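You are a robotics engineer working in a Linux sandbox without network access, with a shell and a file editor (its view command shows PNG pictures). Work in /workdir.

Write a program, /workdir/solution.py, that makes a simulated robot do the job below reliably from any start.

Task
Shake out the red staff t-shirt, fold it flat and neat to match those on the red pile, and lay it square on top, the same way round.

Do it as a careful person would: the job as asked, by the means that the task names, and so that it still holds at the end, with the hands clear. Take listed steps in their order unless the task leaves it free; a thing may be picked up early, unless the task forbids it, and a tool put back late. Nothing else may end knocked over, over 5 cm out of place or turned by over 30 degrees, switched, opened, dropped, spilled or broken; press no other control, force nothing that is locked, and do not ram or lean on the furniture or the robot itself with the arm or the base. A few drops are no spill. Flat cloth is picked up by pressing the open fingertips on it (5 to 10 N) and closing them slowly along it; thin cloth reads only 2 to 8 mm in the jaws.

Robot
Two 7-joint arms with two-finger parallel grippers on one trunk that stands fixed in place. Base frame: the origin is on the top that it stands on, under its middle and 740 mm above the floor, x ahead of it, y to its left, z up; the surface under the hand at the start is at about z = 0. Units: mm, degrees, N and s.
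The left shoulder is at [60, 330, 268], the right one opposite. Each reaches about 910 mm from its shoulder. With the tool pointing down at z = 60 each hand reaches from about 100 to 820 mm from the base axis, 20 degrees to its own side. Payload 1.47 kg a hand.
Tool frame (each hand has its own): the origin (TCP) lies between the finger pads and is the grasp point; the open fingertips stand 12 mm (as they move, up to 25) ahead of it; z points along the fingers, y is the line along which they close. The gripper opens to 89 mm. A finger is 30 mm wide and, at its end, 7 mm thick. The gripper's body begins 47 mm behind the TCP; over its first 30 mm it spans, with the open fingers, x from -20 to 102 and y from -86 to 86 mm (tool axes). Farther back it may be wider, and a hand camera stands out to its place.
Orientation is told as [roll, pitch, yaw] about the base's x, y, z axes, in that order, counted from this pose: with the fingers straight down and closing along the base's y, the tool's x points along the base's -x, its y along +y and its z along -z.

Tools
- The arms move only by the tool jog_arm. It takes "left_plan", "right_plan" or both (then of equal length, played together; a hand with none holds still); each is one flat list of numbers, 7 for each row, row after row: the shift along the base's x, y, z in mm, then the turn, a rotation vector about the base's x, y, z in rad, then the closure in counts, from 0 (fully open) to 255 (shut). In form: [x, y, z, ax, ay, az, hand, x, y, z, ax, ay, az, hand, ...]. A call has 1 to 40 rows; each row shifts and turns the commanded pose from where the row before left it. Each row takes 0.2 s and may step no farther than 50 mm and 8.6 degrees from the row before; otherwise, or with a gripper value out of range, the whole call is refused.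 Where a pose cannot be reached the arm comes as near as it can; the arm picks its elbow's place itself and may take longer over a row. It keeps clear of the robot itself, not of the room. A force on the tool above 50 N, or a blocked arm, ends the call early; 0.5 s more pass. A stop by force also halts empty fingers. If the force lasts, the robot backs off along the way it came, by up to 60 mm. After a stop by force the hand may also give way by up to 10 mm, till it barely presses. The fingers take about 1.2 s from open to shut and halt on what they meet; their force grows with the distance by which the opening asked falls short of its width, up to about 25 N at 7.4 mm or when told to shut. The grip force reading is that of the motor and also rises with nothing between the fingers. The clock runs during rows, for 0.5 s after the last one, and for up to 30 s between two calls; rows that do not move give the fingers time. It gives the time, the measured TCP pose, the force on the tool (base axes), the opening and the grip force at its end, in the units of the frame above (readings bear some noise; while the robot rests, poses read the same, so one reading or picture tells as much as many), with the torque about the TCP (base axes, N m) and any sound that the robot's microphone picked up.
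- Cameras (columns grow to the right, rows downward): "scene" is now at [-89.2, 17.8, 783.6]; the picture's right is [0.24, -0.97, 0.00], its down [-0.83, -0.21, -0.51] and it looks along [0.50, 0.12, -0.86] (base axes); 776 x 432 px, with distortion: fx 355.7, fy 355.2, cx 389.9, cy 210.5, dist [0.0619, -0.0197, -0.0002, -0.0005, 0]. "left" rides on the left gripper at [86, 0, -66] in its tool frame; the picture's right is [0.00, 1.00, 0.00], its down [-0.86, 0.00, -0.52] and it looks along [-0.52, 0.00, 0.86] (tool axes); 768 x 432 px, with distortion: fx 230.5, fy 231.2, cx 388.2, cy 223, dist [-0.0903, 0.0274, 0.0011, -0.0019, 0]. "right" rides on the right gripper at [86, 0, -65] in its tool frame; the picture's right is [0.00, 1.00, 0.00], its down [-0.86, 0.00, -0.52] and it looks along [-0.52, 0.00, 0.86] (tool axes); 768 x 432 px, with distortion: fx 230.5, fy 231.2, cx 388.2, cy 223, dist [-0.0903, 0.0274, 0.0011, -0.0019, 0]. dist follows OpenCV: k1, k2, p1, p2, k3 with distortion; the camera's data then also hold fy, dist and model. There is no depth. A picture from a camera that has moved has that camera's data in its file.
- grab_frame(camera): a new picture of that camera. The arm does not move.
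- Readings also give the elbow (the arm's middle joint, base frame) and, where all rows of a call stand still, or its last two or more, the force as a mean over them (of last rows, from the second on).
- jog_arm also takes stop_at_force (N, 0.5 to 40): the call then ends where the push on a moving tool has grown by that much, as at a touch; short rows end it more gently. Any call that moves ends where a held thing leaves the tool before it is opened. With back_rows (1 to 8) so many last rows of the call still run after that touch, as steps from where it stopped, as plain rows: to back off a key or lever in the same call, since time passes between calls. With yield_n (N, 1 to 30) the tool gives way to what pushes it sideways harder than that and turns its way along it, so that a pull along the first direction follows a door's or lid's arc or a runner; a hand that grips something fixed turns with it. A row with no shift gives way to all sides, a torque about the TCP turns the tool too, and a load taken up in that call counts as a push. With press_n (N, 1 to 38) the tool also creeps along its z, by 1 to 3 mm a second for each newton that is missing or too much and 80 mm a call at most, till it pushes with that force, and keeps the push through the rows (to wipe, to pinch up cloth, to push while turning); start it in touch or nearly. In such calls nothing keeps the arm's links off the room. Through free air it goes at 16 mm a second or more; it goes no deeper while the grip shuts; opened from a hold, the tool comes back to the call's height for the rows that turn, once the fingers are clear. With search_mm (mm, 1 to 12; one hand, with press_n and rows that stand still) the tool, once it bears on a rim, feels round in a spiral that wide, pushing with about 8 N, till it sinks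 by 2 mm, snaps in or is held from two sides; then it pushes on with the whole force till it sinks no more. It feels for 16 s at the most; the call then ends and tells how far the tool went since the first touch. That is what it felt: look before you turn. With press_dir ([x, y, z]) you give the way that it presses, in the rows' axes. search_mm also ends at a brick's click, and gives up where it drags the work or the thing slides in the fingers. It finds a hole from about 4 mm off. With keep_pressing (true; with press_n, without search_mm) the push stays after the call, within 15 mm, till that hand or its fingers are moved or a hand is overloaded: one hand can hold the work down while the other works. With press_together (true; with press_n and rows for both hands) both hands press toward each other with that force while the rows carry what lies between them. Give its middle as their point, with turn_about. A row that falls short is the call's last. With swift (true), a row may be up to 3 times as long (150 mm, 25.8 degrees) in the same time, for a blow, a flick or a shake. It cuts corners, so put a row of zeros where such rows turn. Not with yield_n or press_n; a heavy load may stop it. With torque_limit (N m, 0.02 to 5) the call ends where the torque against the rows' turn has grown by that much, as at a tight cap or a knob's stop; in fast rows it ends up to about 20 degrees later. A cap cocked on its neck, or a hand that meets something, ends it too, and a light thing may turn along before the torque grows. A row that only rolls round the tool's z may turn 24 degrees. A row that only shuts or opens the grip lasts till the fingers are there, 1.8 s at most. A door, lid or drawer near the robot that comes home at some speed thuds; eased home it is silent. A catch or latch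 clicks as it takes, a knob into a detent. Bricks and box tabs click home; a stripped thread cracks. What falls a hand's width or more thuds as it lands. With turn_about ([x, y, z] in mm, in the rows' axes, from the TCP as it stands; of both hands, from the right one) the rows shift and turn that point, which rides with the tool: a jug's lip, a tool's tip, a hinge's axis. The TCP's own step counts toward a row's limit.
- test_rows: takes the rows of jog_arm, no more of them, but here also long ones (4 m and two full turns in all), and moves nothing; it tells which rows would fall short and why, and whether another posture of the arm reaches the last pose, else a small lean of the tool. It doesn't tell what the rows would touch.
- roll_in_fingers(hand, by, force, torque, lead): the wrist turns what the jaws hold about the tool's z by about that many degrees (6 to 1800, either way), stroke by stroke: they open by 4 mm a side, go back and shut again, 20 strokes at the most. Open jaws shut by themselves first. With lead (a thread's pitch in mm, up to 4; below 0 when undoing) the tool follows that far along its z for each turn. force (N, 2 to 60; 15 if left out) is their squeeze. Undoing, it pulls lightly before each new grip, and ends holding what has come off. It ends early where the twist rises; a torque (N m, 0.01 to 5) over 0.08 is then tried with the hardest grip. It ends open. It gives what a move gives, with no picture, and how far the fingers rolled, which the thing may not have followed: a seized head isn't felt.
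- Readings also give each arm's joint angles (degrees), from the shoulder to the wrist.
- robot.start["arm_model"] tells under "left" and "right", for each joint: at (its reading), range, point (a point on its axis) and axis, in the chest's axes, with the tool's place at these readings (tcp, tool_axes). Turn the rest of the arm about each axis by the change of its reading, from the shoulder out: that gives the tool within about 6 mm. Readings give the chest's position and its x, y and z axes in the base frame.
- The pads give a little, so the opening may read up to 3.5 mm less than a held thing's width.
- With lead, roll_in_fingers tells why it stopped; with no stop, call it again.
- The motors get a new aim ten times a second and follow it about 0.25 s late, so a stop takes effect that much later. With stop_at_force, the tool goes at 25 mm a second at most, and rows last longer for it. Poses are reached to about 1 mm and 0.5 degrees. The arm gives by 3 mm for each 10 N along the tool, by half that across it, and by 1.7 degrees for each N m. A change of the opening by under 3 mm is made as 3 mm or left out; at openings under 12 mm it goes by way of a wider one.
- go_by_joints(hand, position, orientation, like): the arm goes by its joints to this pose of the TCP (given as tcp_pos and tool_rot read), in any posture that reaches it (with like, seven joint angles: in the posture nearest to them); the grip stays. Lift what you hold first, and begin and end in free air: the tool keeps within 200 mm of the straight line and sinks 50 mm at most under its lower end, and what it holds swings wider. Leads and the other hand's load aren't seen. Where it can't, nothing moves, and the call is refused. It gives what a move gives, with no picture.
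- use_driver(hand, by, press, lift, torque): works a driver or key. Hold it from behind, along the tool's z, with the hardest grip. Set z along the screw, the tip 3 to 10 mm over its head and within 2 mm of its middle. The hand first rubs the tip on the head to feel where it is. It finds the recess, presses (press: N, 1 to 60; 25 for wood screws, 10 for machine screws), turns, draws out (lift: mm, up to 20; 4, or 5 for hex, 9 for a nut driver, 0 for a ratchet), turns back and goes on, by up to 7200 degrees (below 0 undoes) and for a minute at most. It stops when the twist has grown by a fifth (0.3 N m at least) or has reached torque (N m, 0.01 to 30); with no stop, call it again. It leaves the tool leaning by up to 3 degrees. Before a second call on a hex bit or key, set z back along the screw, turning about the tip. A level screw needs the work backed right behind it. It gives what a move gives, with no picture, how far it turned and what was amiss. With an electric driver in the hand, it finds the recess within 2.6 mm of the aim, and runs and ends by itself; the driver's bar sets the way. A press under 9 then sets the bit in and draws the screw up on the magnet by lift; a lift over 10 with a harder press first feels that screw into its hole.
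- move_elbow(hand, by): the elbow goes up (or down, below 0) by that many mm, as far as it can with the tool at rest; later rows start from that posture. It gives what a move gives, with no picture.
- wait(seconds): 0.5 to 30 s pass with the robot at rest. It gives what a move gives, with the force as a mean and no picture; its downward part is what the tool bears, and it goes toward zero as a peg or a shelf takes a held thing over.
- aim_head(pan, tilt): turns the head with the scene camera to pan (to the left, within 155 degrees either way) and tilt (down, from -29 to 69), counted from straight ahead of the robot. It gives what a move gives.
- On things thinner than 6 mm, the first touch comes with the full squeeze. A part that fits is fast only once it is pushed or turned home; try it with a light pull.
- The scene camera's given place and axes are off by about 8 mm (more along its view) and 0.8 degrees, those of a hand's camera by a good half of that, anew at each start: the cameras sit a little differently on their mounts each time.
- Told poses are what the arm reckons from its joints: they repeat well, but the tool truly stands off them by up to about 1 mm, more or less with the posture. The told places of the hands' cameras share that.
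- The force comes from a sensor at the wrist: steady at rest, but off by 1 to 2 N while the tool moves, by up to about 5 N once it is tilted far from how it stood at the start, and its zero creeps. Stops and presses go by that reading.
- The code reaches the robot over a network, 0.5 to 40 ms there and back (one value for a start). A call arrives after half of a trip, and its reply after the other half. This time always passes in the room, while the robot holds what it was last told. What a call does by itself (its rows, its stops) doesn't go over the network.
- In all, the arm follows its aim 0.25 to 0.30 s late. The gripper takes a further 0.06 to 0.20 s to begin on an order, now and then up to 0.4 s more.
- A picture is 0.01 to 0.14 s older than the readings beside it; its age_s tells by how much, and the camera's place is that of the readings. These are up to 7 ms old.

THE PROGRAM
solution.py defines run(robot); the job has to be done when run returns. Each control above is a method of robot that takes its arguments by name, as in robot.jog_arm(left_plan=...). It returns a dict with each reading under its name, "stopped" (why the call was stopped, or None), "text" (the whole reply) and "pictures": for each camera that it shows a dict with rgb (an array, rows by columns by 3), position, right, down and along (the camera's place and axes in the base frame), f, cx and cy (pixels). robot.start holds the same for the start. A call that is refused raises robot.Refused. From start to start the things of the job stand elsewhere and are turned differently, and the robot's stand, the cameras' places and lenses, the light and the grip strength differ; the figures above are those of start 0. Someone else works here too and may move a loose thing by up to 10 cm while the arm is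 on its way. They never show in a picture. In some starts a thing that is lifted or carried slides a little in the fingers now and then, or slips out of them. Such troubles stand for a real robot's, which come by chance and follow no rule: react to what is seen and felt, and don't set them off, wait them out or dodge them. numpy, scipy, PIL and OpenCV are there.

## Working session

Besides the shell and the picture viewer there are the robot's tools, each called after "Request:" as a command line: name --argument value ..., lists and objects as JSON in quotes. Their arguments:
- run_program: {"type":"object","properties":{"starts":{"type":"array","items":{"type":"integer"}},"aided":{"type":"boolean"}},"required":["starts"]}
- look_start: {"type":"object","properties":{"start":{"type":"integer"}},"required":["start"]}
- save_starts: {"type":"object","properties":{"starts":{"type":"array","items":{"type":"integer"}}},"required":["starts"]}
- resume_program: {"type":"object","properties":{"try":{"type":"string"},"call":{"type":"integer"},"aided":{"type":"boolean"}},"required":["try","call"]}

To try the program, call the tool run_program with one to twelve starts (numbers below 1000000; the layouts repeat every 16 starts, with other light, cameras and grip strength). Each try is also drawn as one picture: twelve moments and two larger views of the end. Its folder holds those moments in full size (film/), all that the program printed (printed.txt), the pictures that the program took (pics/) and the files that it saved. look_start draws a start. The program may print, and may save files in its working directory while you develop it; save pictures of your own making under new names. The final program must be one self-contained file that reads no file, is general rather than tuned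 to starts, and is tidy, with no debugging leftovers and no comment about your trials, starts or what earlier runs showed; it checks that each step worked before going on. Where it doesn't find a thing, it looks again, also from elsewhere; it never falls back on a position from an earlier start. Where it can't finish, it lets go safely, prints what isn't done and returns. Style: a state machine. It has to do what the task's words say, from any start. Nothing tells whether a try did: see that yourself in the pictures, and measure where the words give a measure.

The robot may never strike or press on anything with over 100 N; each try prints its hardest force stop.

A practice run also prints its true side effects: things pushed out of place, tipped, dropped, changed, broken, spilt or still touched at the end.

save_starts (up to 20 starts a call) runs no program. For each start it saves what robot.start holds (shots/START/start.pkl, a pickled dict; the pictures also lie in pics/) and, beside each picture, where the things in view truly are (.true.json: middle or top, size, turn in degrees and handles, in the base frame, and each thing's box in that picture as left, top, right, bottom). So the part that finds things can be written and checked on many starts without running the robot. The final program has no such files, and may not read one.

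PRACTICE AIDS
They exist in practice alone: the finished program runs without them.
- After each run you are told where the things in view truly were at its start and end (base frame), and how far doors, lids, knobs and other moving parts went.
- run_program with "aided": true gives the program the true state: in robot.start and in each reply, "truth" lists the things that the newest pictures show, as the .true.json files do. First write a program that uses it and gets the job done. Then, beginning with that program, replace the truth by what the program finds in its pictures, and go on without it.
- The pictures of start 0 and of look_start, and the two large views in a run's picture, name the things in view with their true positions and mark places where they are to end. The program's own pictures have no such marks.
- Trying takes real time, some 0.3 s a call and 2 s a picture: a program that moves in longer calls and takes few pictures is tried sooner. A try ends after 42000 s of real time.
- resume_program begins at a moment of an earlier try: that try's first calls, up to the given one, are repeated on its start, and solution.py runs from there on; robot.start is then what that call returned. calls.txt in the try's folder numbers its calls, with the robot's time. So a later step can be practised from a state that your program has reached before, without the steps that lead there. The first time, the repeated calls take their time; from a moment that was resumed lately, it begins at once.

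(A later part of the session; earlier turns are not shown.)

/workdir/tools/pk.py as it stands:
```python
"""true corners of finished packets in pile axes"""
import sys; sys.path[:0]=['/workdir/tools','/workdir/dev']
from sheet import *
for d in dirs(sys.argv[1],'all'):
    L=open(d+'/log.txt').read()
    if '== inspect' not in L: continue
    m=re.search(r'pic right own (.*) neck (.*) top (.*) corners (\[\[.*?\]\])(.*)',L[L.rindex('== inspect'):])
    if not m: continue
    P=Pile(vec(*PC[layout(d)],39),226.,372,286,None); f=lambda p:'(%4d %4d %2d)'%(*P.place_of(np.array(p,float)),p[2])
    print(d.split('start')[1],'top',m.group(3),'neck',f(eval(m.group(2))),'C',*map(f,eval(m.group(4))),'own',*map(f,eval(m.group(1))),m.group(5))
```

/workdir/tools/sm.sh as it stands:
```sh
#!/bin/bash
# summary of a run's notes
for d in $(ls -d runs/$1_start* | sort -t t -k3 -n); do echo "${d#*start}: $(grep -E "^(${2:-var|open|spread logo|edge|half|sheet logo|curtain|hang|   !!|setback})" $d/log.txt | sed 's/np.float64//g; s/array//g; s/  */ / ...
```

```bash
cd /workdir && python tools/sheet.py viz/c.png 6 60 0.8 230,200,10 030 all inspect:right:-2 && python tools/pk.py 030; cat runs/030_start177/calls.txt | sed -n 80,110p | cut -c1-200; sed -n '/== fold_sides/,$p' runs/030_start177/log.txt | cut -c1-330
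```

```text
(738, 1926, 3)
176 top 77.0 neck ( 178  -15 41) C (-170  135 61) ( 158  141 49) ( 167 -138 45) (-177 -109 50) own ( 119  -17 41) ( 118   65 44) (  76  -26 59) (  56   45 40)  open 0.29 centre [539.0, -189.0, 52.0]
177 top 86.0 neck ( 151    3 43) C (-175  136 49) ( 134  135 53) ( 147 -133 49) (-171 -101 46) own (  77   45 49) ( 135  119 41) (  27  -22 51) (  59   27 40)  open 0.26 centre [585.0, -209.0, 54.0]
178 top 74.0 neck ( 160  -20 41) C (-177  136 47) ( 156  132 59) ( 153 -138 50) (-205 -111 54) own (  77   -4 50) ( 106   84 58) (  59    1 59) (  26   63 40)  open 0.29 centre [552.0, -246.0, 52.0]
179 top 78.0 neck ( 175    6 41) C (-175  139 58) ( 158  137 44) ( 163 -134 49) (-178 -124 54) own ( 119  -53 51) ( 113   37 51) (  79    9 52) (  42   50 40)  open 0.31 centre [467.0, -255.0, 52.0]
180 top 73.0 neck ( 177  -13 41) C (-174  137 62) ( 152  136 68) ( 169 -125 59) (-188 -119 56) own (  96   -6 42) ( 112   59 47) (  78   -6 52) (  31   81 40)  open 0.29 centre [540.0, -178.0, 51.0]
181 top 97.0 neck ( 177    0 41) C (-179  134 58) ( 157  142 47) ( 155 -147 40) (-145 -136 63) own ( 110  -48 43) (  91   96 53) (  80   -7 44) (  46   46 40)  open 0.3 centre [542.0, -183.0, 52.0]
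182 top 83.0 neck ( 179   23 41) C (-173  136 62) ( 155  144 51) ( 168 -132 39) (-158 -128 48) own ( 112  -24 51) (  98   46 57) (  55   80 52) (  61   56 40)  open 0.29 centre [532.0, -183.0, 52.0]
183 top 82.0 neck ( 185   12 41) C (-169  134 58) ( 168  135 62) ( 161 -152 35) (-160 -137 52) own ( 100  -39 47) ( 104   28 52) (  87   -6 44) (  63   32 40)  open 0.31 centre [546.0, -193.0, 53.0]
184 top 84.0 neck ( 188   11 38) C (-174  134 52) ( 169  133 58) ( 175 -132 30) (-158 -100 57) own ( 131  -24 44) ( 116   45 51) (  74   -7 45) (  71   76 40)  open 0.28 centre [530.0, -188.0, 53.0]
185 top 78.0 neck ( 177    6 41) C (-175  140 52) ( 159  144 42) ( 158 -145 36) (-182 -107 61) own ( 116  -48 45) ( 107   53 50) (  72   -5 44) (  57   52 40)  open 0.29 centre [468.0, -256.0, 52.0]
186 top 73.0 neck ( 179   13 41) C (-172  138 56) ( 159  142 50) ( 168 -142 46) (-172 -122 54) own ( 102  -18 44) ( 118   79 45) (  52  -11 59) (  65   44 40)  open 0.3 centre [505.0, -222.0, 51.0]
187 top 73.0 neck ( 185    3 41) C (-172  137 55) ( 168  141 54) ( 174 -137 43) (-160 -124 47) own ( 127  -40 41) (  99   73 59) (  87  -10 45) (  56   62 40)  open 0.29 centre [534.0, -190.0, 51.0]
80 142.8 s jog_arm
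81 143.5 s jog_arm
82 144.4 s jog_arm
83 145.2 s jog_arm
84 150.4 s jog_arm
85 153.3 s jog_arm
86 154.7 s go_by_joints
87 156.6 s go_by_joints
88 156.6 s grab_frame
89 160.2 s jog_arm
90 161.6 s jog_arm
91 164.3 s jog_arm
92 169.1 s jog_arm
93 169.1 s grab_frame
94 172.0 s jog_arm
95 178.1 s jog_arm
96 180.7 s jog_arm
97 182.5 s jog_arm
98 185.0 s jog_arm
99 186.4 s jog_arm
100 187.7 s jog_arm
101 189.1 s jog_arm
102 190.1 s jog_arm
103 192.3 s jog_arm
104 193.7 s jog_arm
105 195.1 s jog_arm
106 196.4 s jog_arm
107 197.8 s jog_arm
108 198.9 s jog_arm
109 199.9 s jog_arm
110 201.7 s jog_arm
== fold_sides
go_ t=154.7 L[332, 130, 236][0, 0, 137] F[0.0, -0.2, -0.2] w47.2 R[784, -161, 175][11, -8, -44] F[-0.1, -0.3, -0.2] w47.2 
    q [39, -26, -2, 141, -1, 66, -6] [13, 52, 0, 53, 0, 62, -123]
go_ t=156.6 L[332, 130, 236][0, 0, 137] F[0.0, -0.4, -0.1] w47.2 R[471, -111, 300][0, 0, -43] F[0.3, 0.1, -0.2] w47.2 
    q [39, -26, -2, 141, -1, 66, -6] [22, -3, 6, 108, 0, 74, -109]
  pic right own [[620, -384, 35], [275, -118, 11], [319, 37, 1], [615, -388, 64]] neck [364, -237, 25] top 72.0 corners [[447, 147, 8], [250, -1, 18], [641, -410, 46], [788, -185, 45]] open 0.49 centre [507.0, -132.0, 30.0]
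sheet logo -72 122 ends -176 138
jog t=160.2 L[489, 59, 34][0, 0, 47] F[0.2, -0.8, 0.2] w59.1 R[316, -115, 34][0, 0, -133] F[0.2, -0.1, 0.5] w59.1 
    q [42, 25, -10, 120, 7, 36, -106] [21, -1, 19, 157, 1, 24, -8]
jog t=161.6 L[489, 59, 26][0, 0, 47] F[-0.7, 0.4, 4.2] w59.7 R[316, -115, 28][0, 0, -133] F[-0.8, -0.6, 4.0] w59.1 
    q [41, 26, -9, 120, 7, 35, -106] [21, 0, 19, 157, 0, 22, -7]
jog t=164.3 L[490, 59, 30][0, 0, 47] F[0.2, -0.4, 6.5] w6.8 R[317, -114, 32][0, 0, -133] F[0.9, 0.4, 5.0] w6.8 
    q [42, 25, -9, 120, 6, 35, -106] [21, 0, 19, 157, 1, 23, -8]
jog t=169.1 L[536, 259, 556][-18, -12, 49] F[-0.5, -0.9, -0.3] w6.8 R[371, 69, 556][-2, 24, -133] F[0.7, 0.5, -0.7] w6.8 
    q [27, -5, -17, 74, -2, 89, -123] [26, -2, 25, 72, 2, 86, 4]
  pic scene own [[415, 96, 106], [351, 71, 513], [414, 166, 363], [474, 91, 70]] neck [352, 41, 423] top 566.0 corners [[538, 308, 479], [335, 26, 348], [358, 17, 501], [623, 229, 185]] open 0.09 centre [472.0, 167.0, 360.0]
follow (array([-1.,  1.,  0.]), -0.4, 1, -1)
jog t=172.0 L[531, -40, 573][-41, -3, 48] F[-0.3, -0.4, -0.8] w6.5 R[374, -231, 580][3, 5, -133] F[0.2, 0.1, -0.5] w6.8 
    q [38, 2, 0, 76, 0, 61, -95] [14, -13, 3, 70, 1, 117, -30]
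jog t=178.1 L[572, -28, 75][-30, 0, 47] F[1.1, -1.4, 3.1] w5.9 R[408, -212, 74][30, 0, -133] F[0.6, -0.4, 1.4] w6.5 
    q [27, 29, 9, 118, 13, 3, -112] [7, -4, 22, 154, -56, 33, 30]
jog t=180.7 L[536, 5, 132][-30, 0, 47] F[-0.2, -0.2, 0.0] w36.7 R[372, -179, 134][30, 0, -133] F[0.1, -0.1, 0.2] w36.5 
    q [24, 14, 11, 129, 14, 8, -113] [16, -18, 24, 155, -34, 43, 18]
== pat
jog t=182.5 L[387, 160, 283][-30, 0, 47] F[-0.1, 0.2, 0.0] w88.8 R[410, -151, 234][30, 0, -133] F[0.1, 0.0, 0.2] w0.0 
    q [19, -43, 4, 154, 20, 42, -122] [18, -19, 23, 138, -27, 58, 6]
jog t=185.0 L[387, 160, 283][-30, 0, 47] F[0.0, -0.4, -0.1] w88.8 R[602, -42, 94][0, 0, -90] F[-0.1, 0.1, 0.0] w0.0 
    q [19, -43, 4, 154, 20, 42, -122] [14, 37, 18, 89, -14, 56, -54]
jog t=186.4 L[387, 160, 283][-30, 0, 47] F[-0.1, -0.3, 0.1] w88.8 R[602, -42, 85][0, 0, -90] F[0.0, 0.1, 0.5] w0.0 
    q [19, -43, 4, 154, 20, 42, -122] [14, 38, 18, 90, -14, 55, -54]
jog t=187.7 L[387, 160, 283][-30, 0, 47] F[-0.2, -0.2, 0.0] w88.8 R[602, -42, 76][0, 0, -90] F[-0.2, -0.1, 2.1] w0.0 
    q [19, -43, 4, 154, 20, 42, -122] [14, 39, 18, 90, -14, 54, -54]
jog t=189.1 L[387, 160, 283][-30, 0, 47] F[0.0, -0.5, 0.1] w88.8 R[602, -42, 74][0, 0, -90] F[-0.7, -0.6, 4.7] w0.0 
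    q [19, -43, 4, 154, 20, 42, -122] [14, 39, 18, 90, -14, 53, -54]
jog t=190.1 L[387, 160, 283][-30, 0, 47] F[0.1, -0.3, 0.0] w88.8 R[601, -42, 153][0, 0, -90] F[0.0, -0.3, -0.4] w0.0 
    q [19, -43, 4, 154, 20, 42, -122] [13, 33, 20, 86, -12, 63, -55]
jog t=192.3 L[387, 160, 283][-30, 0, 47] F[0.0, -0.3, 0.0] w88.8 R[762, -193, 93][12, 2, -90] F[0.1, 0.1, -0.2] w0.0 
    q [19, -43, 4, 154, 20, 42, -122] [2, 50, 15, 70, -14, 50, -72]
jog t=193.7 L[387, 160, 283][-30, 0, 47] F[-0.1, -0.4, -0.2] w88.8 R[765, -193, 84][12, 2, -90] F[0.1, 0.0, 0.0] w0.0 
    q [19, -43, 4, 154, 20, 42, -122] [2, 51, 14, 70, -15, 49, -72]
jog t=195.1 L[387, 160, 283][-30, 0, 47] F[0.0, -0.4, 0.1] w88.8 R[767, -192, 75][12, 2, -90] F[0.1, 0.0, 0.2] w0.0 
    q [19, -43, 4, 154, 20, 42, -122] [2, 52, 14, 69, -15, 48, -72]
jog t=196.4 L[387, 160, 283][-30, 0, 47] F[-0.1, -0.3, -0.1] w88.8 R[769, -192, 65][12, 2, -90] F[0.3, 0.0, 0.5] w0.0 
    q [19, -43, 4, 154, 20, 42, -122] [2, 54, 14, 68, -15, 48, -72]
jog t=197.8 L[387, 160, 283][-30, 0, 47] F[-0.1, -0.5, 0.0] w88.8 R[769, -192, 63][12, 2, -90] F[-1.4, -0.4, 3.6] w0.0 
    q [19, -43, 4, 154, 20, 42, -122] [2, 54, 14, 68, -15, 48, -72]
jog t=198.9 L[387, 160, 283][-30, 0, 47] F[-0.1, -0.4, 0.0] w88.8 R[763, -193, 154][12, 2, -90] F[-0.5, -0.3, 0.6] w0.0 
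    q [19, -43, 4, 154, 20, 42, -122] [2, 46, 16, 67, -13, 57, -73]
== inspect
jog t=199.9 L[387, 160, 283][-30, 0, 47] F[-0.2, -0.4, 0.1] w88.8 R[763, -192, 203][12, 2, -90] F[0.0, -0.1, -0.4] w49.7 
    q [19, -43, 4, 154, 20, 42, -122] [2, 45, 16, 61, -13, 64, -73]
jog t=201.7 L[387, 160, 283][-30, 0, 47] F[-0.1, -0.3, -0.2] w88.8 R[559, -207, 328][0, 0, -43] F[0.0, -0.6, -0.3] w88.8 
    q [19, -43, 4, 154, 20, 42, -122] [-11, 8, 28, 92, -4, 81, -120]
  pic right own [[487, -253, 49], [394, -243, 41], [571, -265, 51], [513, -253, 40]] neck [466, -336, 43] top 86.0 corners [[598, -8, 49], [383, -232, 53], [568, -428, 49], [766, -176, 46]] open 0.26 centre [585.0, -209.0, 54.0]
jog t=204.8 L[387, 160, 283][-30, 0, 47] F[-0.1, -0.4, -0.1] w88.8 R[621, -176, 267][0, 0, -133] F[-0.1, -0.1, 0.1] w88.8 
    q [19, -43, 4, 154, 20, 42, -122] [1, 22, 18, 83, -7, 76, -27]
  pic right own [[487, -253, 49], [394, -243, 41], [571, -265, 51], [513, -253, 40]] neck [466, -336, 43] top 86.0 corners [[598, -8, 49], [383, -232, 53], [568, -428, 49], [766, -176, 46]] open 0.26 centre [585.0, -209.0, 54.0]
jog t=208.9 L[278, 330, 377][0, 0, 0] F[0.0, -0.5, -0.1] w88.8 R[330, -420, 377][0, 0, 0] F[0.0, -0.6, 0.3] w88.8 
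    q [26, -51, -13, 131, -11, 100, -164] [28, -44, -28, 124, -19, 96, -175]
go_ t=210.7 L[280, 330, 380][0, 0, 0] F[-0.3, -0.2, -0.2] w88.8 R[331, -421, 378][0, 0, 0] F[0.0, 0.1, 0.0] w88.8 
    q [42, -55, -20, 129, -17, 103, -154] [28, -43, -27, 123, -19, 97, -175]
go_ t=212.7 L[280, 330, 380][0, 0, 0] F[-0.2, -0.2, 0.0] w88.8 R[330, -420, 380][0, 0, 0] F[0.1, -0.2, 0.1] w88.8 
    q [42, -55, -20, 129, -17, 103, -154] [49, -53, -36, 122, -29, 104, -161]
packet [-7.  6.] -11 -1 overhang 6 logo [-5. -7.]
aim t=213.9 L[280, 330, 380][0, 0, 0] F[-0.3, -0.3, -0.2] w88.8 R[330, -420, 380][0, 0, 0] F[0.0, 0.1, 0.1] w88.8 
    q [42, -55, -20, 129, -17, 103, -154] [49, -53, -36, 122, -29, 104, -161]
  pic scene own [[487, -253, 49], [394, -243, 41], [571, -265, 51], [513, -253, 40]] neck [466, -336, 43] top 86.0 corners [[598, -8, 49], [383, -232, 53], [568, -428, 49], [766, -176, 46]] open 0.26 centre [585.0, -209.0, 54.0]
end 
```

View /workdir/viz/c.png

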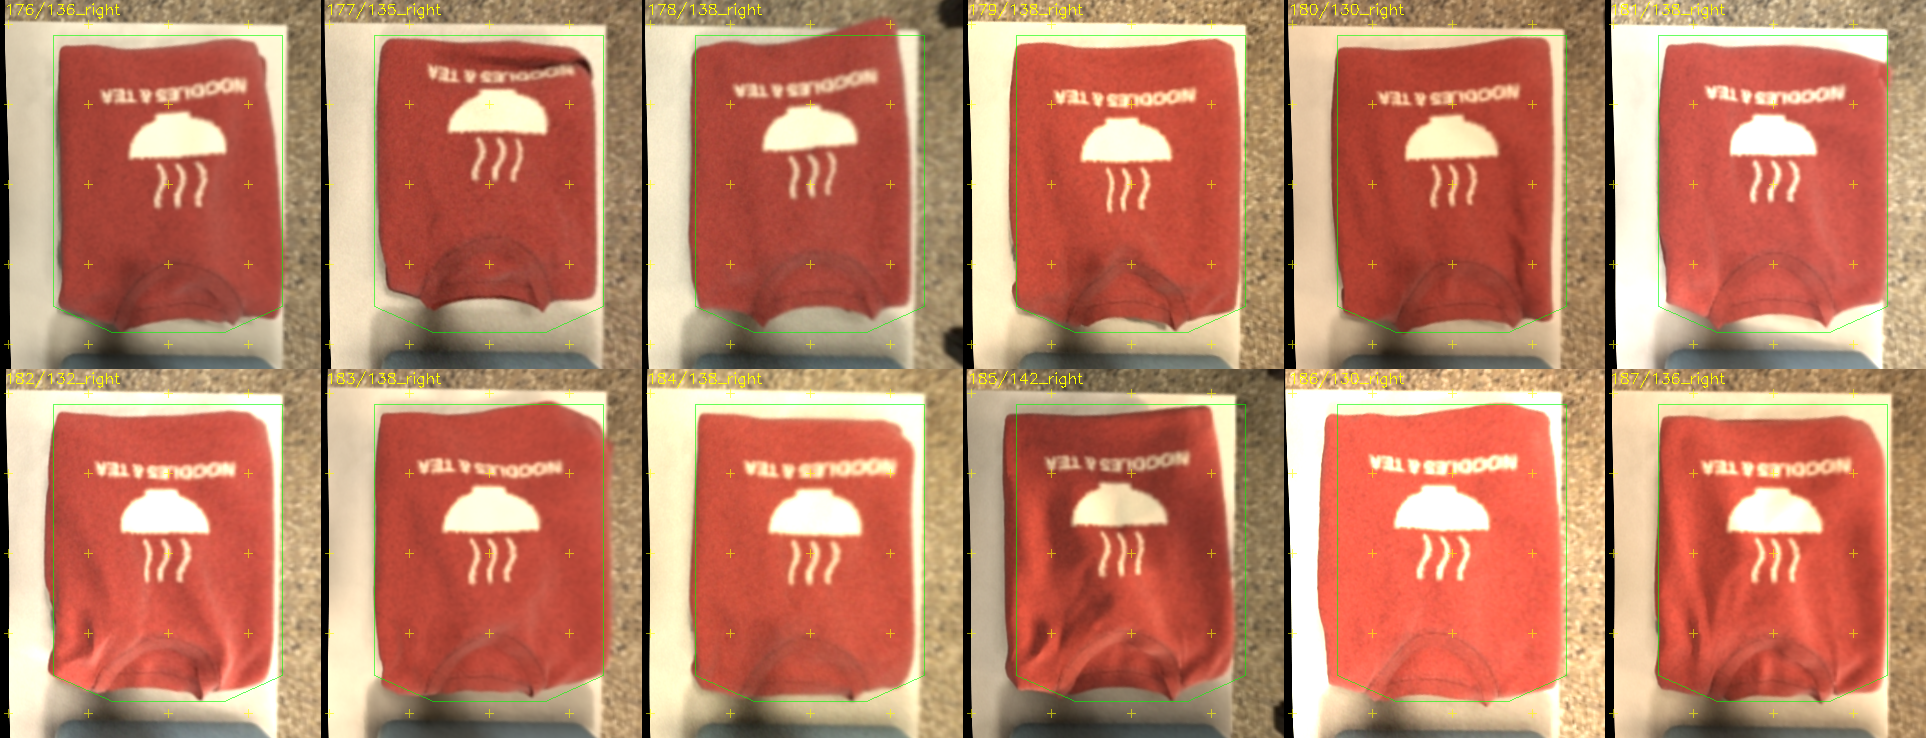

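```bash
cd /workdir && ls runs/030_start186 runs/030_start186/film; cat runs/030_start186/printed.txt | tail -30 | cut -c1-400
```

```text
runs/030_start186:
calls.txt
film
film.png
log.txt
pics
printed.txt
solution.py

runs/030_start186/film:
00_0s.png
01_16s.png
02_27s.png
03_42s.png
04_58s.png
05_73s.png
06_97s.png
07_112s.png
08_137s.png
09_161s.png
10_189s.png
11_202s.png
The shirt lies folded on the pile.
```

View /workdir/runs/030_start186/film.png

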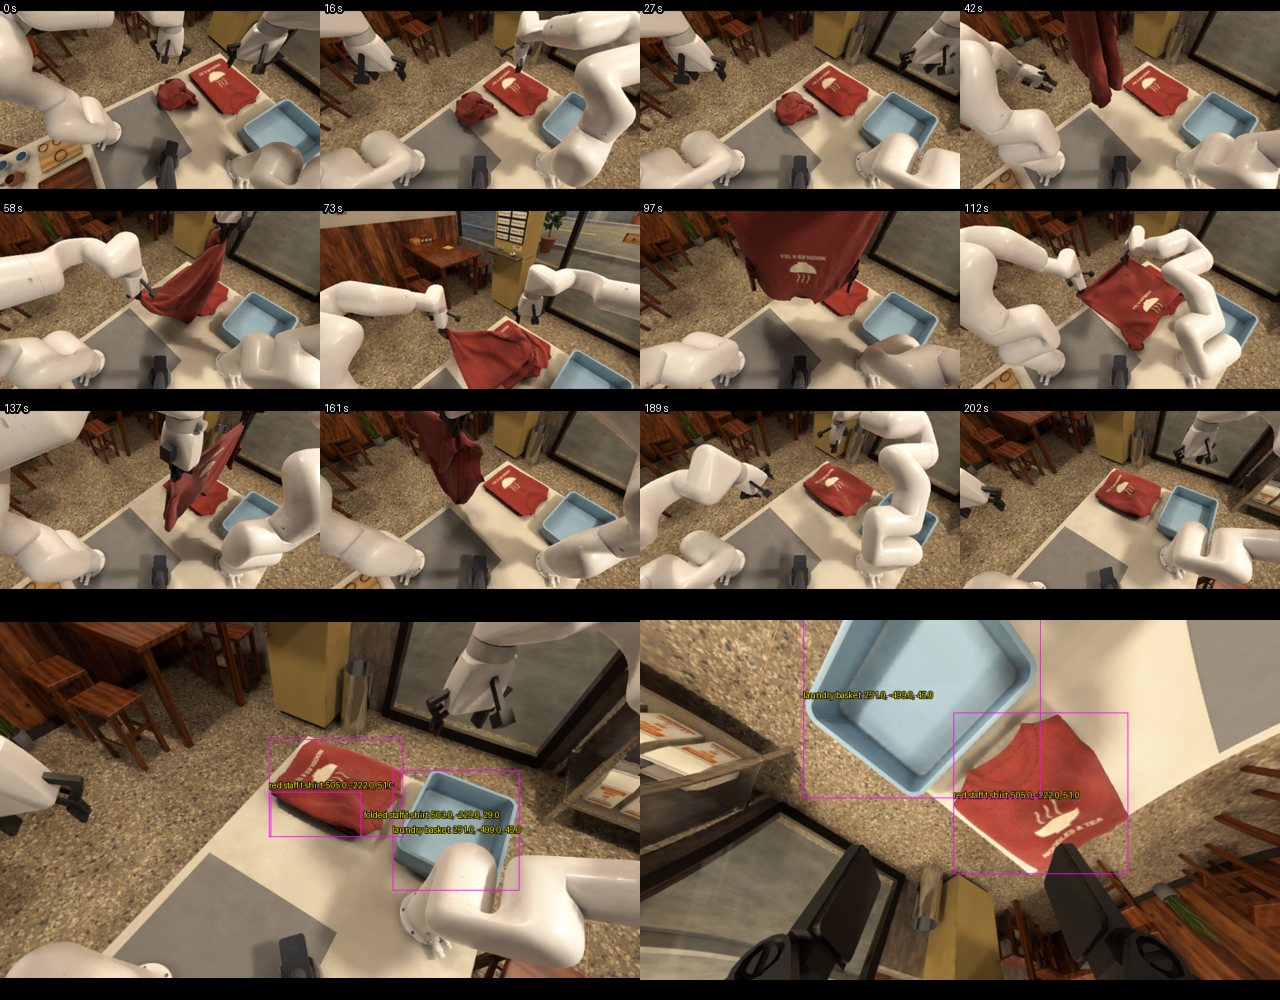

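```bash
cd /workdir && cat dev/exp.py dev/e1.py dev/fake.py tools/pv.py; sed -n '/== fold_sides/,/== pat/p' runs/030_start178/log.txt | cut -c1-300; grep -n "^pile" runs/030_start17[78]/log.txt | cut -c1-400; sed -n 80,104p runs/030_start178/calls.txt
```

```text
"""dev wrapper: logging, truth"""
import sys,time
sys.path[:0]=['/workdir/tools']
import numpy as np
from lib0 import log,which,aim,lean
class Spy:
    def __init__(s,r): s.r=r; s.start=r.start; s.Refused=r.Refused; s.T=None; s.t=0; s.npic=3
    def __getattr__(s,n):
        f=getattr(s.r,n)
        def g(**k):
            d=f(**k)
            if n=='grab_frame':
                t=d.get('truth') or []
                t=t.get('things',t) if isinstance(t,dict) else t
                t=[x for x in t if x['name'].startswith('red')]
                if t: s.T=t=t[0]; log('  pic',k['camera'],'own',np.array(t['own_corners']).astype(int).tolist(),'neck',np.array(t['neck']).astype(int).tolist(),'top',t['top_z'],'corners',np.array(t['corners']).astype(int).tolist(),'open',t.get('lies_open'),'centre',t.get('centre'))
                else: log('  pic',k['camera'])
            elif n!='test_rows':
                s.t=d['time']; I=lambda x:[int(round(v)) for v in x]
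                log(f"{n[:3]} t={d['time']}",*[f"{h[0].upper()}{I(d[h+'_tcp_pos'])}{I(d[h+'_tool_rot'])} F{d[h+'_force']} w{d[h+'_width']}" for h in('left','right')],d['stopped'] or '')
                log('    q',*[I(d[h+'_joint angles']) for h in('left','right')])
                for l in d['text'].splitlines():
                    if 'short' in l or 'reach' in l: log('   !!',l[:300])
            return d
        return g
def drive(job,state,most=30):
    for _ in range(most):
        if state is None: break
        log('==',state.__name__)
        try: state=state()
        except Exception as e:
            import traceback; log(traceback.format_exc()); print('END in',state.__name__,repr(e)); break
class E(Job):
    def hem_test(s):
        a=s.arms
        def cfg(yaw,tilt,pull,flick=False):
            s.both(lambda h,k:Pose(vec(330,k*max(178,abs(a.pos(h)[1])-14),760),tool(k*yaw,tilt)))
            if pull is None: return
            span=s.stretch(500,pull,10); up={h:a.pos(h) for h in HANDS}
            d=vec(110,0,0) if flick else -110*UP
            s.both(lambda h,k:[Pose(up[h]+d),Pose(),Pose(up[h]),Pose()]*2,step=150,swift=True)
            if flick: s.both(lambda h,k:Pose(),rows=8)
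            a.look_ahead(*CURTAIN_GAZE); log('cfg',yaw,tilt,pull,flick,round(span))
        for c in ((70,55,2.2),(70,55,4.5),(40,55,3.5),(100,55,3.5),(55,75,3.5),(55,55,3.5,True)): cfg(*c)
        cfg(VAR['yaw'],55,None)
    def inspect(s):
        try: Job.inspect(s)
        except Setback as e: log('setback',e)
        log('== pat'); a=s.arms; P=s.pile
        def profile():
            a.move({'left':[Pose(P.at(-80,330,150),tool(36,50,-44),150),Pose(P.at(-80,300,30))]}); a.look('left')
        profile()
        for al,ac in ((-150,-110),(-50,-110),(60,-110),(-150,0),(-150,105)):
            p=P.at(al,ac,0); R=reaching('right',p+100*UP,-90)
            a.move({'right':[Pose(p+110*UP,R,SHUT),Pose(p+60*UP)]}); a.touch(['right'],5)
            z=a.pos('right')[2]-25-P.centre[2]
            a.move({'right':Pose(p+110*UP)}); a.look('right'); log('pat',al,ac,round(z))
        a.look('left')
        a.move({'left':Pose(P.at(-150,400,250)),'right':camera_over(P.at(0,110,360),wrap(P.azimuth+90))}); a.move({'right':Pose(grip=OPEN)}); a.look('right')
def setup(n):
    VAR.update(most=0,strict=False,yaw=[70,45][n%2],hem=3.5); return E
"""kinematic stand-in with stubbed vision: postures along the whole job"""
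import sys,pickle,subprocess; sys.path[:0]=['/workdir/tools','/workdir/dev']
import os,kin, numpy as np, types
from scipy.spatial.transform import Rotation as Rot
src=''.join(open(f'/workdir/dev/{p}.py').read() for p in ('base','see','arms','job'))
C=types.ModuleType('C'); sys.modules['C']=C; exec(src,C.__dict__)
PC={'A':(538,-194),'B':(574,-229),'C':(538,-265),'D':(467,-265),'E':(503,-229)}
class Fake:
    class Refused(Exception): pass
    def __init__(s,i,verbose):
        s.A=kin.arms(i); s.q={h:s.A[h].q0.copy() for h in s.A}; s.w={h:88. for h in s.A}; s.v=verbose; s.head=[0,0]; s.F={h:[0,0,0] for h in s.A}
        s.aim={h:s.A[h].fk(s.q[h])[:2] for h in s.A}; s.start=s.read(); s.stat={}; s.state=''
    def read(s):
        d={'stopped':None,'head pan, tilt':s.head}
        for h in s.A:
            t,R,_,_=s.A[h].fk(s.q[h]); d.update({h+'_tcp_pos':t,h+'_tool_rot':kin.R2rpy(R),h+'_width':s.w[h],h+'_force':s.F[h],h+'_joint angles':np.degrees(s.q[h])})
        span=np.linalg.norm(d['left_tcp_pos']-d['right_tcp_pos'])
        if s.F['left'][2]==0 and s.F['right'][2]==0 and span>{'second_corner':555,'shake_out':385,'fold_in_half':400}.get(getattr(s,'state',''),1e9):
            u=(d['left_tcp_pos']-d['right_tcp_pos'])/span; d['left_force']=-5*u; d['right_force']=5*u
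        return d
    def jog_arm(s,**k):
        for h in s.A:
            s.F[h]=[0,0,0]
            if h+'_plan' not in k: continue
            if 'press_n' in k: s.F[h]=[0,0,6]
            for r in np.reshape(k[h+'_plan'],(-1,7)):
                p,R=s.aim[h]; p=p+r[:3]; R=Rot.from_rotvec(r[3:6]).as_matrix()@R; s.aim[h]=(p,R)
                s.q[h],e=s.A[h].track(s.q[h],p,R); s.w[h]=max(3.5,89*(1-r[6]/255))
                P=s.A[h].fk(s.q[h])[2]; m=np.degrees(np.minimum(s.q[h]-s.A[h].lim[:,0],s.A[h].lim[:,1]-s.q[h]))
                st=s.stat.setdefault((s.state,h),dict(e=0,z=999,m=999,j=0,q1=0))
                st['e']=max(st['e'],e[0]); st['z']=min(st['z'],P[3][2]); st['q1']=max(st['q1'],np.degrees(s.q[h][0]))
                if m.min()<st['m']: st['m']=m.min(); st['j']=m.argmin()+1
            if s.v==h: print('  ',np.degrees(s.q[h]).round().astype(int),s.aim[h][0].round(),kin.R2rpy(s.aim[h][1]).round(),'elbow',P[3].round())
        return s.read()
    def go_by_joints(s,hand,position,orientation,like):
        s.aim[hand]=(np.array(position),kin.rpy2R(orientation)); q,a,b=s.A[hand].step(np.radians(like),*s.aim[hand],it=200)
        if s.v==hand: print('   GO',np.degrees(s.q[hand]).round(),'->',np.degrees(q).round(),round(a),round(b))
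        s.q[hand]=q; return s.read()
    def aim_head(s,pan,tilt): s.head=[pan,tilt]; return s.read()
def play(lay,start=0,verbose=None,Job=None):
    r=Fake(start,verbose); vec=C.vec
    P=C.Pile(vec(*PC[lay],39),226.,350,277,None); P.logo=P.at(-77,0)
    C.Arms.look=lambda s,c:None; C.find_pile=lambda *a:P; C.remounted=lambda *a:None; C.mount_error=lambda *a:np.zeros(6)
    C.View=types.SimpleNamespace(flat=lambda *a:None); C.cloth_of=lambda v:None
    C.find_logo=lambda cam,near,reach:near; C.hangs_open=lambda *a:(1,True)
    bad=[int(os.environ.get('BAD',0))]
    def ft(v,c,out,near=None):
        if near is None: return C.Tip(vec(235,140,5) if out<140 else vec(230,20,5),0,0)
        bad[0]-=1; return C.Tip(near,out+180+(0 if out<140 else 12),120 if bad[0]<0 else 90)
    C.find_tip=ft; C.loose_cloth=lambda *a:1
    C.lowest_tip=lambda cam,pile,top,aside,reach,bias=0:(vec(425,37,290),290) if bias else (vec(350,50,255),255)
    class J(Job or C.Job):
        def find_heap(s,cam): m=P.at(-80,300); return m,m+vec(-40,40),10
        def trailing_tip(s,out): return vec(235,140,5) if out<140 else vec(230,20,5)
        def cloth_on_line(s,cam,mid,az,reach): return (-80,20) if reach<200 else (-165,150)
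        def hem_test(s): pass
        def lies_flat(s,*a): return True
    def note(*a):
        if a[0]=='==':
            r.state=a[1]
            if verbose: print(*a)
    C.note=note; C.VAR.update(strict=False,most=0)
    j=J(r); tch=C.Arms.touch
    def touch(s,hands,force):
        if r.state=='survey': s.move({'right':C.Pose(vec(*s.pos('right')[:2],64))})
        s.move({h:C.Pose() for h in hands},press_n=force)
    C.Arms.touch=touch
    j.run(); return r.stat
if __name__=='__main__':
    if len(sys.argv)>1: play(sys.argv[1],0,sys.argv[2])
    else:
        S={l:play(l) for l in PC}
        for k in S['A']: print('%-14s %-5s'%k,*['| e%3d z%3d q1 %3d m%3d/%d'%(S[l][k]['e'],S[l][k]['z'],S[l][k]['q1'],S[l][k]['m'],S[l][k]['j']) for l in S if k in S[l]])
import sys,glob,cv2,numpy as np
sys.path[:0]=['/workdir/tools','/workdir/dev']
from geo import load
from x import *
# usage: pv.py out cols z layout|x,y,az scale reachS,reachT[,offT] files...   view in pile axes (collar down), pile outline drawn
def pv(g,z,pc,sc=1.5,reach=(250,230,0)):
    c=load(g); P=Pile(vec(pc[0],pc[1],z),pc[2] if len(pc)>2 else 226.,372,286,None); o=reach[2] if len(reach)>2 else 0
    v=View(c,P.at(0,o),level(P.azimuth),-level(P.azimuth-90),reach[:2],1/sc)
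    im=np.clip((v.rgb-4)*1.25,0,255).astype(np.uint8)[:,:,::-1].copy()
    px=lambda s,t:(int((reach[1]-t+o)*sc),int((reach[0]+s)*sc))
    ov=im.copy(); cv2.polylines(ov,[np.array([px(-186,143),px(-186,-143),px(153,-143),px(186,-70),px(186,70),px(153,143)])],True,(0,255,0),1)
    for s in range(-200,201,100):
        for t in range(-200,501,100): cv2.drawMarker(ov,px(s,t),(0,255,255),0,8)
    im=cv2.addWeighted(im,.4,ov,.6,0); p=g.split('/')
    cv2.putText(im,p[1].split('start')[-1]+'/'+p[-1][:-4],(4,14),0,0.5,(0,255,255),1); return im
def sheet(ims,cols,out):
    H,W=ims[0].shape[:2]; rows=(len(ims)+cols-1)//cols; M=np.zeros((rows*H,cols*W,3),np.uint8)
    for k,i in enumerate(ims): M[k//cols*H:k//cols*H+H,k%cols*W:k%cols*W+W]=i
    cv2.imwrite(out,M,[1,90]); print(M.shape)
if __name__=='__main__':
    out,cols,z,lay,sc,reach=sys.argv[1:7]
    pc=PC[lay] if lay in PC else list(map(float,lay.split(',')))
    sheet([pv(g,float(z),pc,float(sc),tuple(map(int,reach.split(',')))) for a in sys.argv[7:] for g in sorted(glob.glob(a))],int(cols),out)
== fold_sides
go_ t=156.7 L[300, 94, 237][0, 0, 136] F[0.1, 0.3, 0.5] w47.2 R[742, -186, 174][2, -1, -44] F[-0.3, 0.0, 0.2] w46.8 
    q [43, -27, 1, 141, 1, 65, 0] [13, 52, -3, 50, 2, 77, -125]
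go_ t=159.5 L[301, 94, 236][0, 0, 136] F[0.2, 0.1, 0.5] w47.2 R[438, -146, 300][0, 0, -44] F[-0.2, 0.3, -0.2] w46.8 
    q [43, -26, 1, 141, 1, 65, 0] [27, -12, -1, 117, 0, 74, -110]
  pic right own [[578, -397, 41], [232, -107, 1], [230, -67, 23], [647, -438, -22]] neck [340, -301, 41] top 69.0 corners [[403, 106, 19], [198, -49, 2], [641, -442, -11], [748, -225, 68]] open 0.51 centre [475.0, -174.0, 28.0]
sheet logo -60 112 ends -178 151
jog t=163.2 L[464, 18, 34][0, -1, 47] F[0.0, 0.2, 0.3] w59.2 R[292, -158, 34][0, 0, -134] F[-0.2, 0.3, 0.4] w58.9 
    q [45, 25, -7, 119, 4, 36, -98] [16, -10, 23, 165, 10, 24, -16]
jog t=164.6 L[465, 17, 26][0, -1, 47] F[-0.5, 0.5, 3.6] w59.6 R[292, -158, 26][0, 0, -134] F[-0.7, 0.1, 2.5] w59.2 
    q [45, 26, -7, 119, 4, 35, -98] [15, -7, 23, 166, 8, 21, -16]
jog t=165.9 L[465, 17, 26][0, -1, 47] F[-1.0, 0.7, 5.5] w59.6 R[292, -157, 26][0, 0, -134] F[-0.9, -0.8, 5.2] w59.2 
    q [45, 26, -7, 119, 4, 35, -98] [15, -7, 23, 166, 8, 21, -15]
jog t=168.6 L[466, 16, 29][0, 0, 47] F[-0.6, 0.2, 6.9] w7.2 R[293, -156, 29][0, 0, -134] F[0.3, 0.4, 5.1] w5.6 
    q [44, 26, -7, 119, 4, 35, -98] [16, -8, 23, 165, 8, 22, -16]
jog t=173.6 L[508, 223, 556][-15, -9, 48] F[-0.5, 0.1, 0.9] w6.8 R[341, 34, 558][-2, 18, -134] F[0.6, 1.2, -1.3] w5.6 
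    q [30, -5, -14, 72, -2, 95, -119] [20, -5, 28, 71, 4, 96, 4]
  pic scene own [[364, 68, 151], [335, 57, 478], [352, 124, 387], [427, 80, 54]] neck [342, -22, 400] top 565.0 corners [[483, 275, 481], [298, 11, 536], [316, -32, 458], [587, 203, 186]] open 0.09 centre [436.0, 129.0, 370.0]
follow (array([-1.,  1.,  0.]), -0.7, 1, 0)
jog t=176.3 L[503, -71, 573][-42, -1, 47] F[0.2, 2.0, 0.9] w6.5 R[346, -263, 581][1, 2, -134] F[0.0, 0.6, -0.4] w5.6 
    q [40, 1, 2, 77, 0, 60, -91] [10, -15, 2, 70, 1, 123, -34]
jog t=182.3 L[538, -64, 74][-30, 0, 46] F[1.2, 1.2, 3.3] w6.5 R[375, -250, 74][30, 0, -134] F[-0.7, -0.9, 2.4] w5.6 
    q [34, 28, 6, 120, -1, 2, -95] [-6, -15, 32, 164, -49, 26, 24]
jog t=184.8 L[502, -30, 133][-30, 0, 46] F[0.3, 1.8, 1.3] w36.4 R[339, -216, 134][30, 0, -134] F[-0.5, -0.8, 0.3] w36.7 
    q [27, 14, 12, 131, 2, 7, -97] [13, -31, 27, 165, -24, 42, 9]
== pat
runs/030_start177/log.txt:36:pile Pile(centre=array([ 576.65762329, -223.04850769,   36.1       ]), azimuth=np.float64(226.79495048522946), length=np.float64(346.2402648925781), width=np.float64(274.18505859375), logo=array([ 625.67904328, -172.90215732,   36.1       ])) error [ 0.08 -0.07  0.01 -3.37 -3.34 -5.8 ]
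runs/030_start178/log.txt:32:pile Pile(centre=array([ 542.5178833 , -260.12863159,   36.4       ]), azimuth=np.float64(226.40830993652344), length=np.float64(344.7413330078125), width=np.float64(272.6664733886719), logo=array([ 591.41405367, -209.62983695,   36.4       ])) error [-0.26  0.19  0.02  0.37  6.8   1.07]
80 135.9 s jog_arm
81 137.2 s jog_arm
82 139.9 s jog_arm
83 142.8 s jog_arm
84 144.3 s jog_arm
85 145.2 s jog_arm
86 145.9 s jog_arm
87 146.6 s jog_arm
88 147.4 s jog_arm
89 152.5 s jog_arm
90 155.4 s jog_arm
91 156.7 s go_by_joints
92 159.5 s go_by_joints
93 159.5 s grab_frame
94 163.2 s jog_arm
95 164.6 s jog_arm
96 165.9 s jog_arm
97 168.6 s jog_arm
98 173.6 s jog_arm
99 173.6 s grab_frame
100 176.3 s jog_arm
101 182.3 s jog_arm
102 184.8 s jog_arm
103 187.3 s jog_arm
104 190.4 s jog_arm
```

```bash
cd /workdir && python tools/sheet.py viz/b.png 6 45 0.55 240,290,110 030 all fold_sides:right:0
```

```text
(530, 1920, 3)
```

View /workdir/viz/b.png

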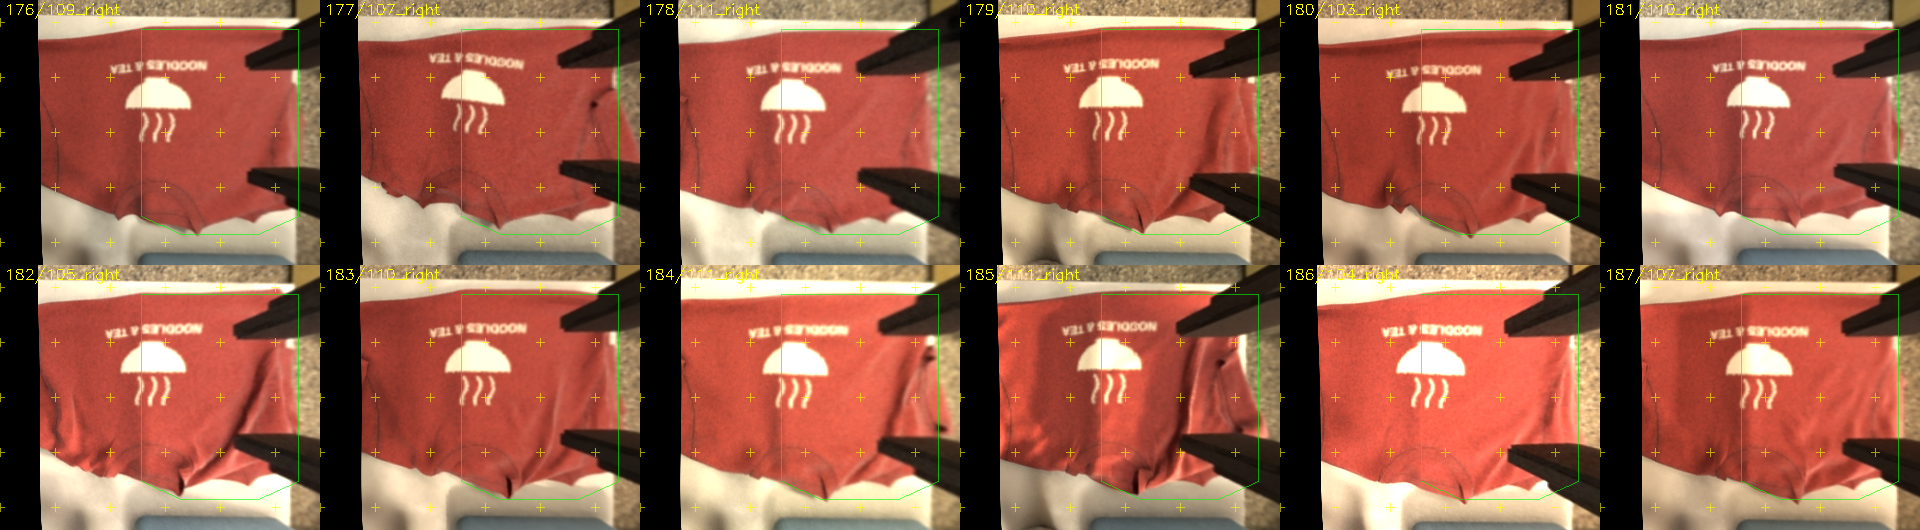

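```bash
cd /workdir && bash tools/sm.sh 030 "open|spread logo|edge|half|sheet logo"; bash tools/sm.sh 029 "open|spread logo|edge|half|sheet logo";  python tools/sheet.py viz/b.png 6 45 0.55 240,290,110 029 all fold_sides:right:0; python tools/sheet.py viz/a.png 6 39 0.55 280,290,130 030 all fold_in_half:right:0
```

```text
176: open 456 1.0 True;spread logo 44 129;edge 232;half 213;sheet logo -62 116 ends -188 156;
177: open 396 0.97 True;spread logo 34 138;edge 192;half 213;sheet logo -72 122 ends -176 138;
178: open 446 1.0 True;spread logo 50 136;edge 229;half 214;sheet logo -60 112 ends -178 151;
179: open 456 1.0 True;spread logo 66 104;edge 244;half 211;sheet logo -62 123 ends -188 150;
180: open 436 1.0 True;spread logo 32 131;edge 219;half 211;sheet logo -58 116 ends -182 151;
181: open 446 1.0 True;spread logo 48 134;edge 224;half 218;sheet logo -63 113 ends -184 151;
182: open 426 1.0 True;spread logo 47 116;edge 217;half 214;sheet logo -62 119 ends -188 157;
183: open 436 1.0 True;spread logo 37 116;edge 245;half 210;sheet logo -62 115 ends -188 152;
184: open 446 1.0 True;spread logo 47 112;edge 228;half 218;sheet logo -59 115 ends -186 157;
185: open 446 1.0 True;spread logo 57 104;edge 242;half 212;sheet logo -68 113 ends -188 151;
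186: open 426 1.0 True;spread logo 51 129;edge 217;half 214;sheet logo -64 113 ends -186 158;
187: open 456 1.0 True;spread logo 54 122;edge 236;half 211;sheet logo -60 112 ends -185 158;
200: open 436 1.0 True;spread logo 38 132;edge 224;half 214;sheet logo -67 120 ends -184 144;
201: open 406 1.0 True;spread logo 55 137;edge 222;half 221;sheet logo -63 122 ends -180 144;
202: open 446 1.0 True;spread logo 46 135;edge 224;half 218;sheet logo -72 116 ends -185 150;
203: open 416 1.0 True;spread logo 48 121;edge 225;half 222;sheet logo -74 115 ends -186 146;
204: open 416 1.0 True;spread logo 41 135;edge 232;half 221;sheet logo -73 118 ends -184 144;
205: open 396 1.0 True;spread logo 32 166;edge 181;half 201;sheet logo -71 124 ends -180 139;
206: open 426 1.0 True;spread logo 55 130;edge 224;half 217;sheet logo -72 115 ends -190 148;
207: open 396 1.0 True;spread logo 77 107;edge 221;half 220;sheet logo -57 118 ends -180 145;
208: open 396 1.0 True;spread logo 49 71;edge 249;open 506 0.97 False;open 426 0.95 True;spread logo 39 160;edge 146;half 175;sheet logo -67 119 ends -180 138;open 366 0.99 True;spread logo 41 125;edge 193;half 210;sheet logo -72 123 ends -180 140;
209: open 416 1.0 True;spread logo 72 123;edge 229;half 214;sheet logo -74 116 ends -182 140;
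210: open 396 1.0 True;spread logo 22 177;edge 176;half 211;sheet logo -73 110 ends -185 151;
211: open 456 1.0 True;spread logo 57 127;edge 232;half 215;sheet logo -66 118 ends -184 151;
(530, 1920, 3)
(618, 1920, 3)
```

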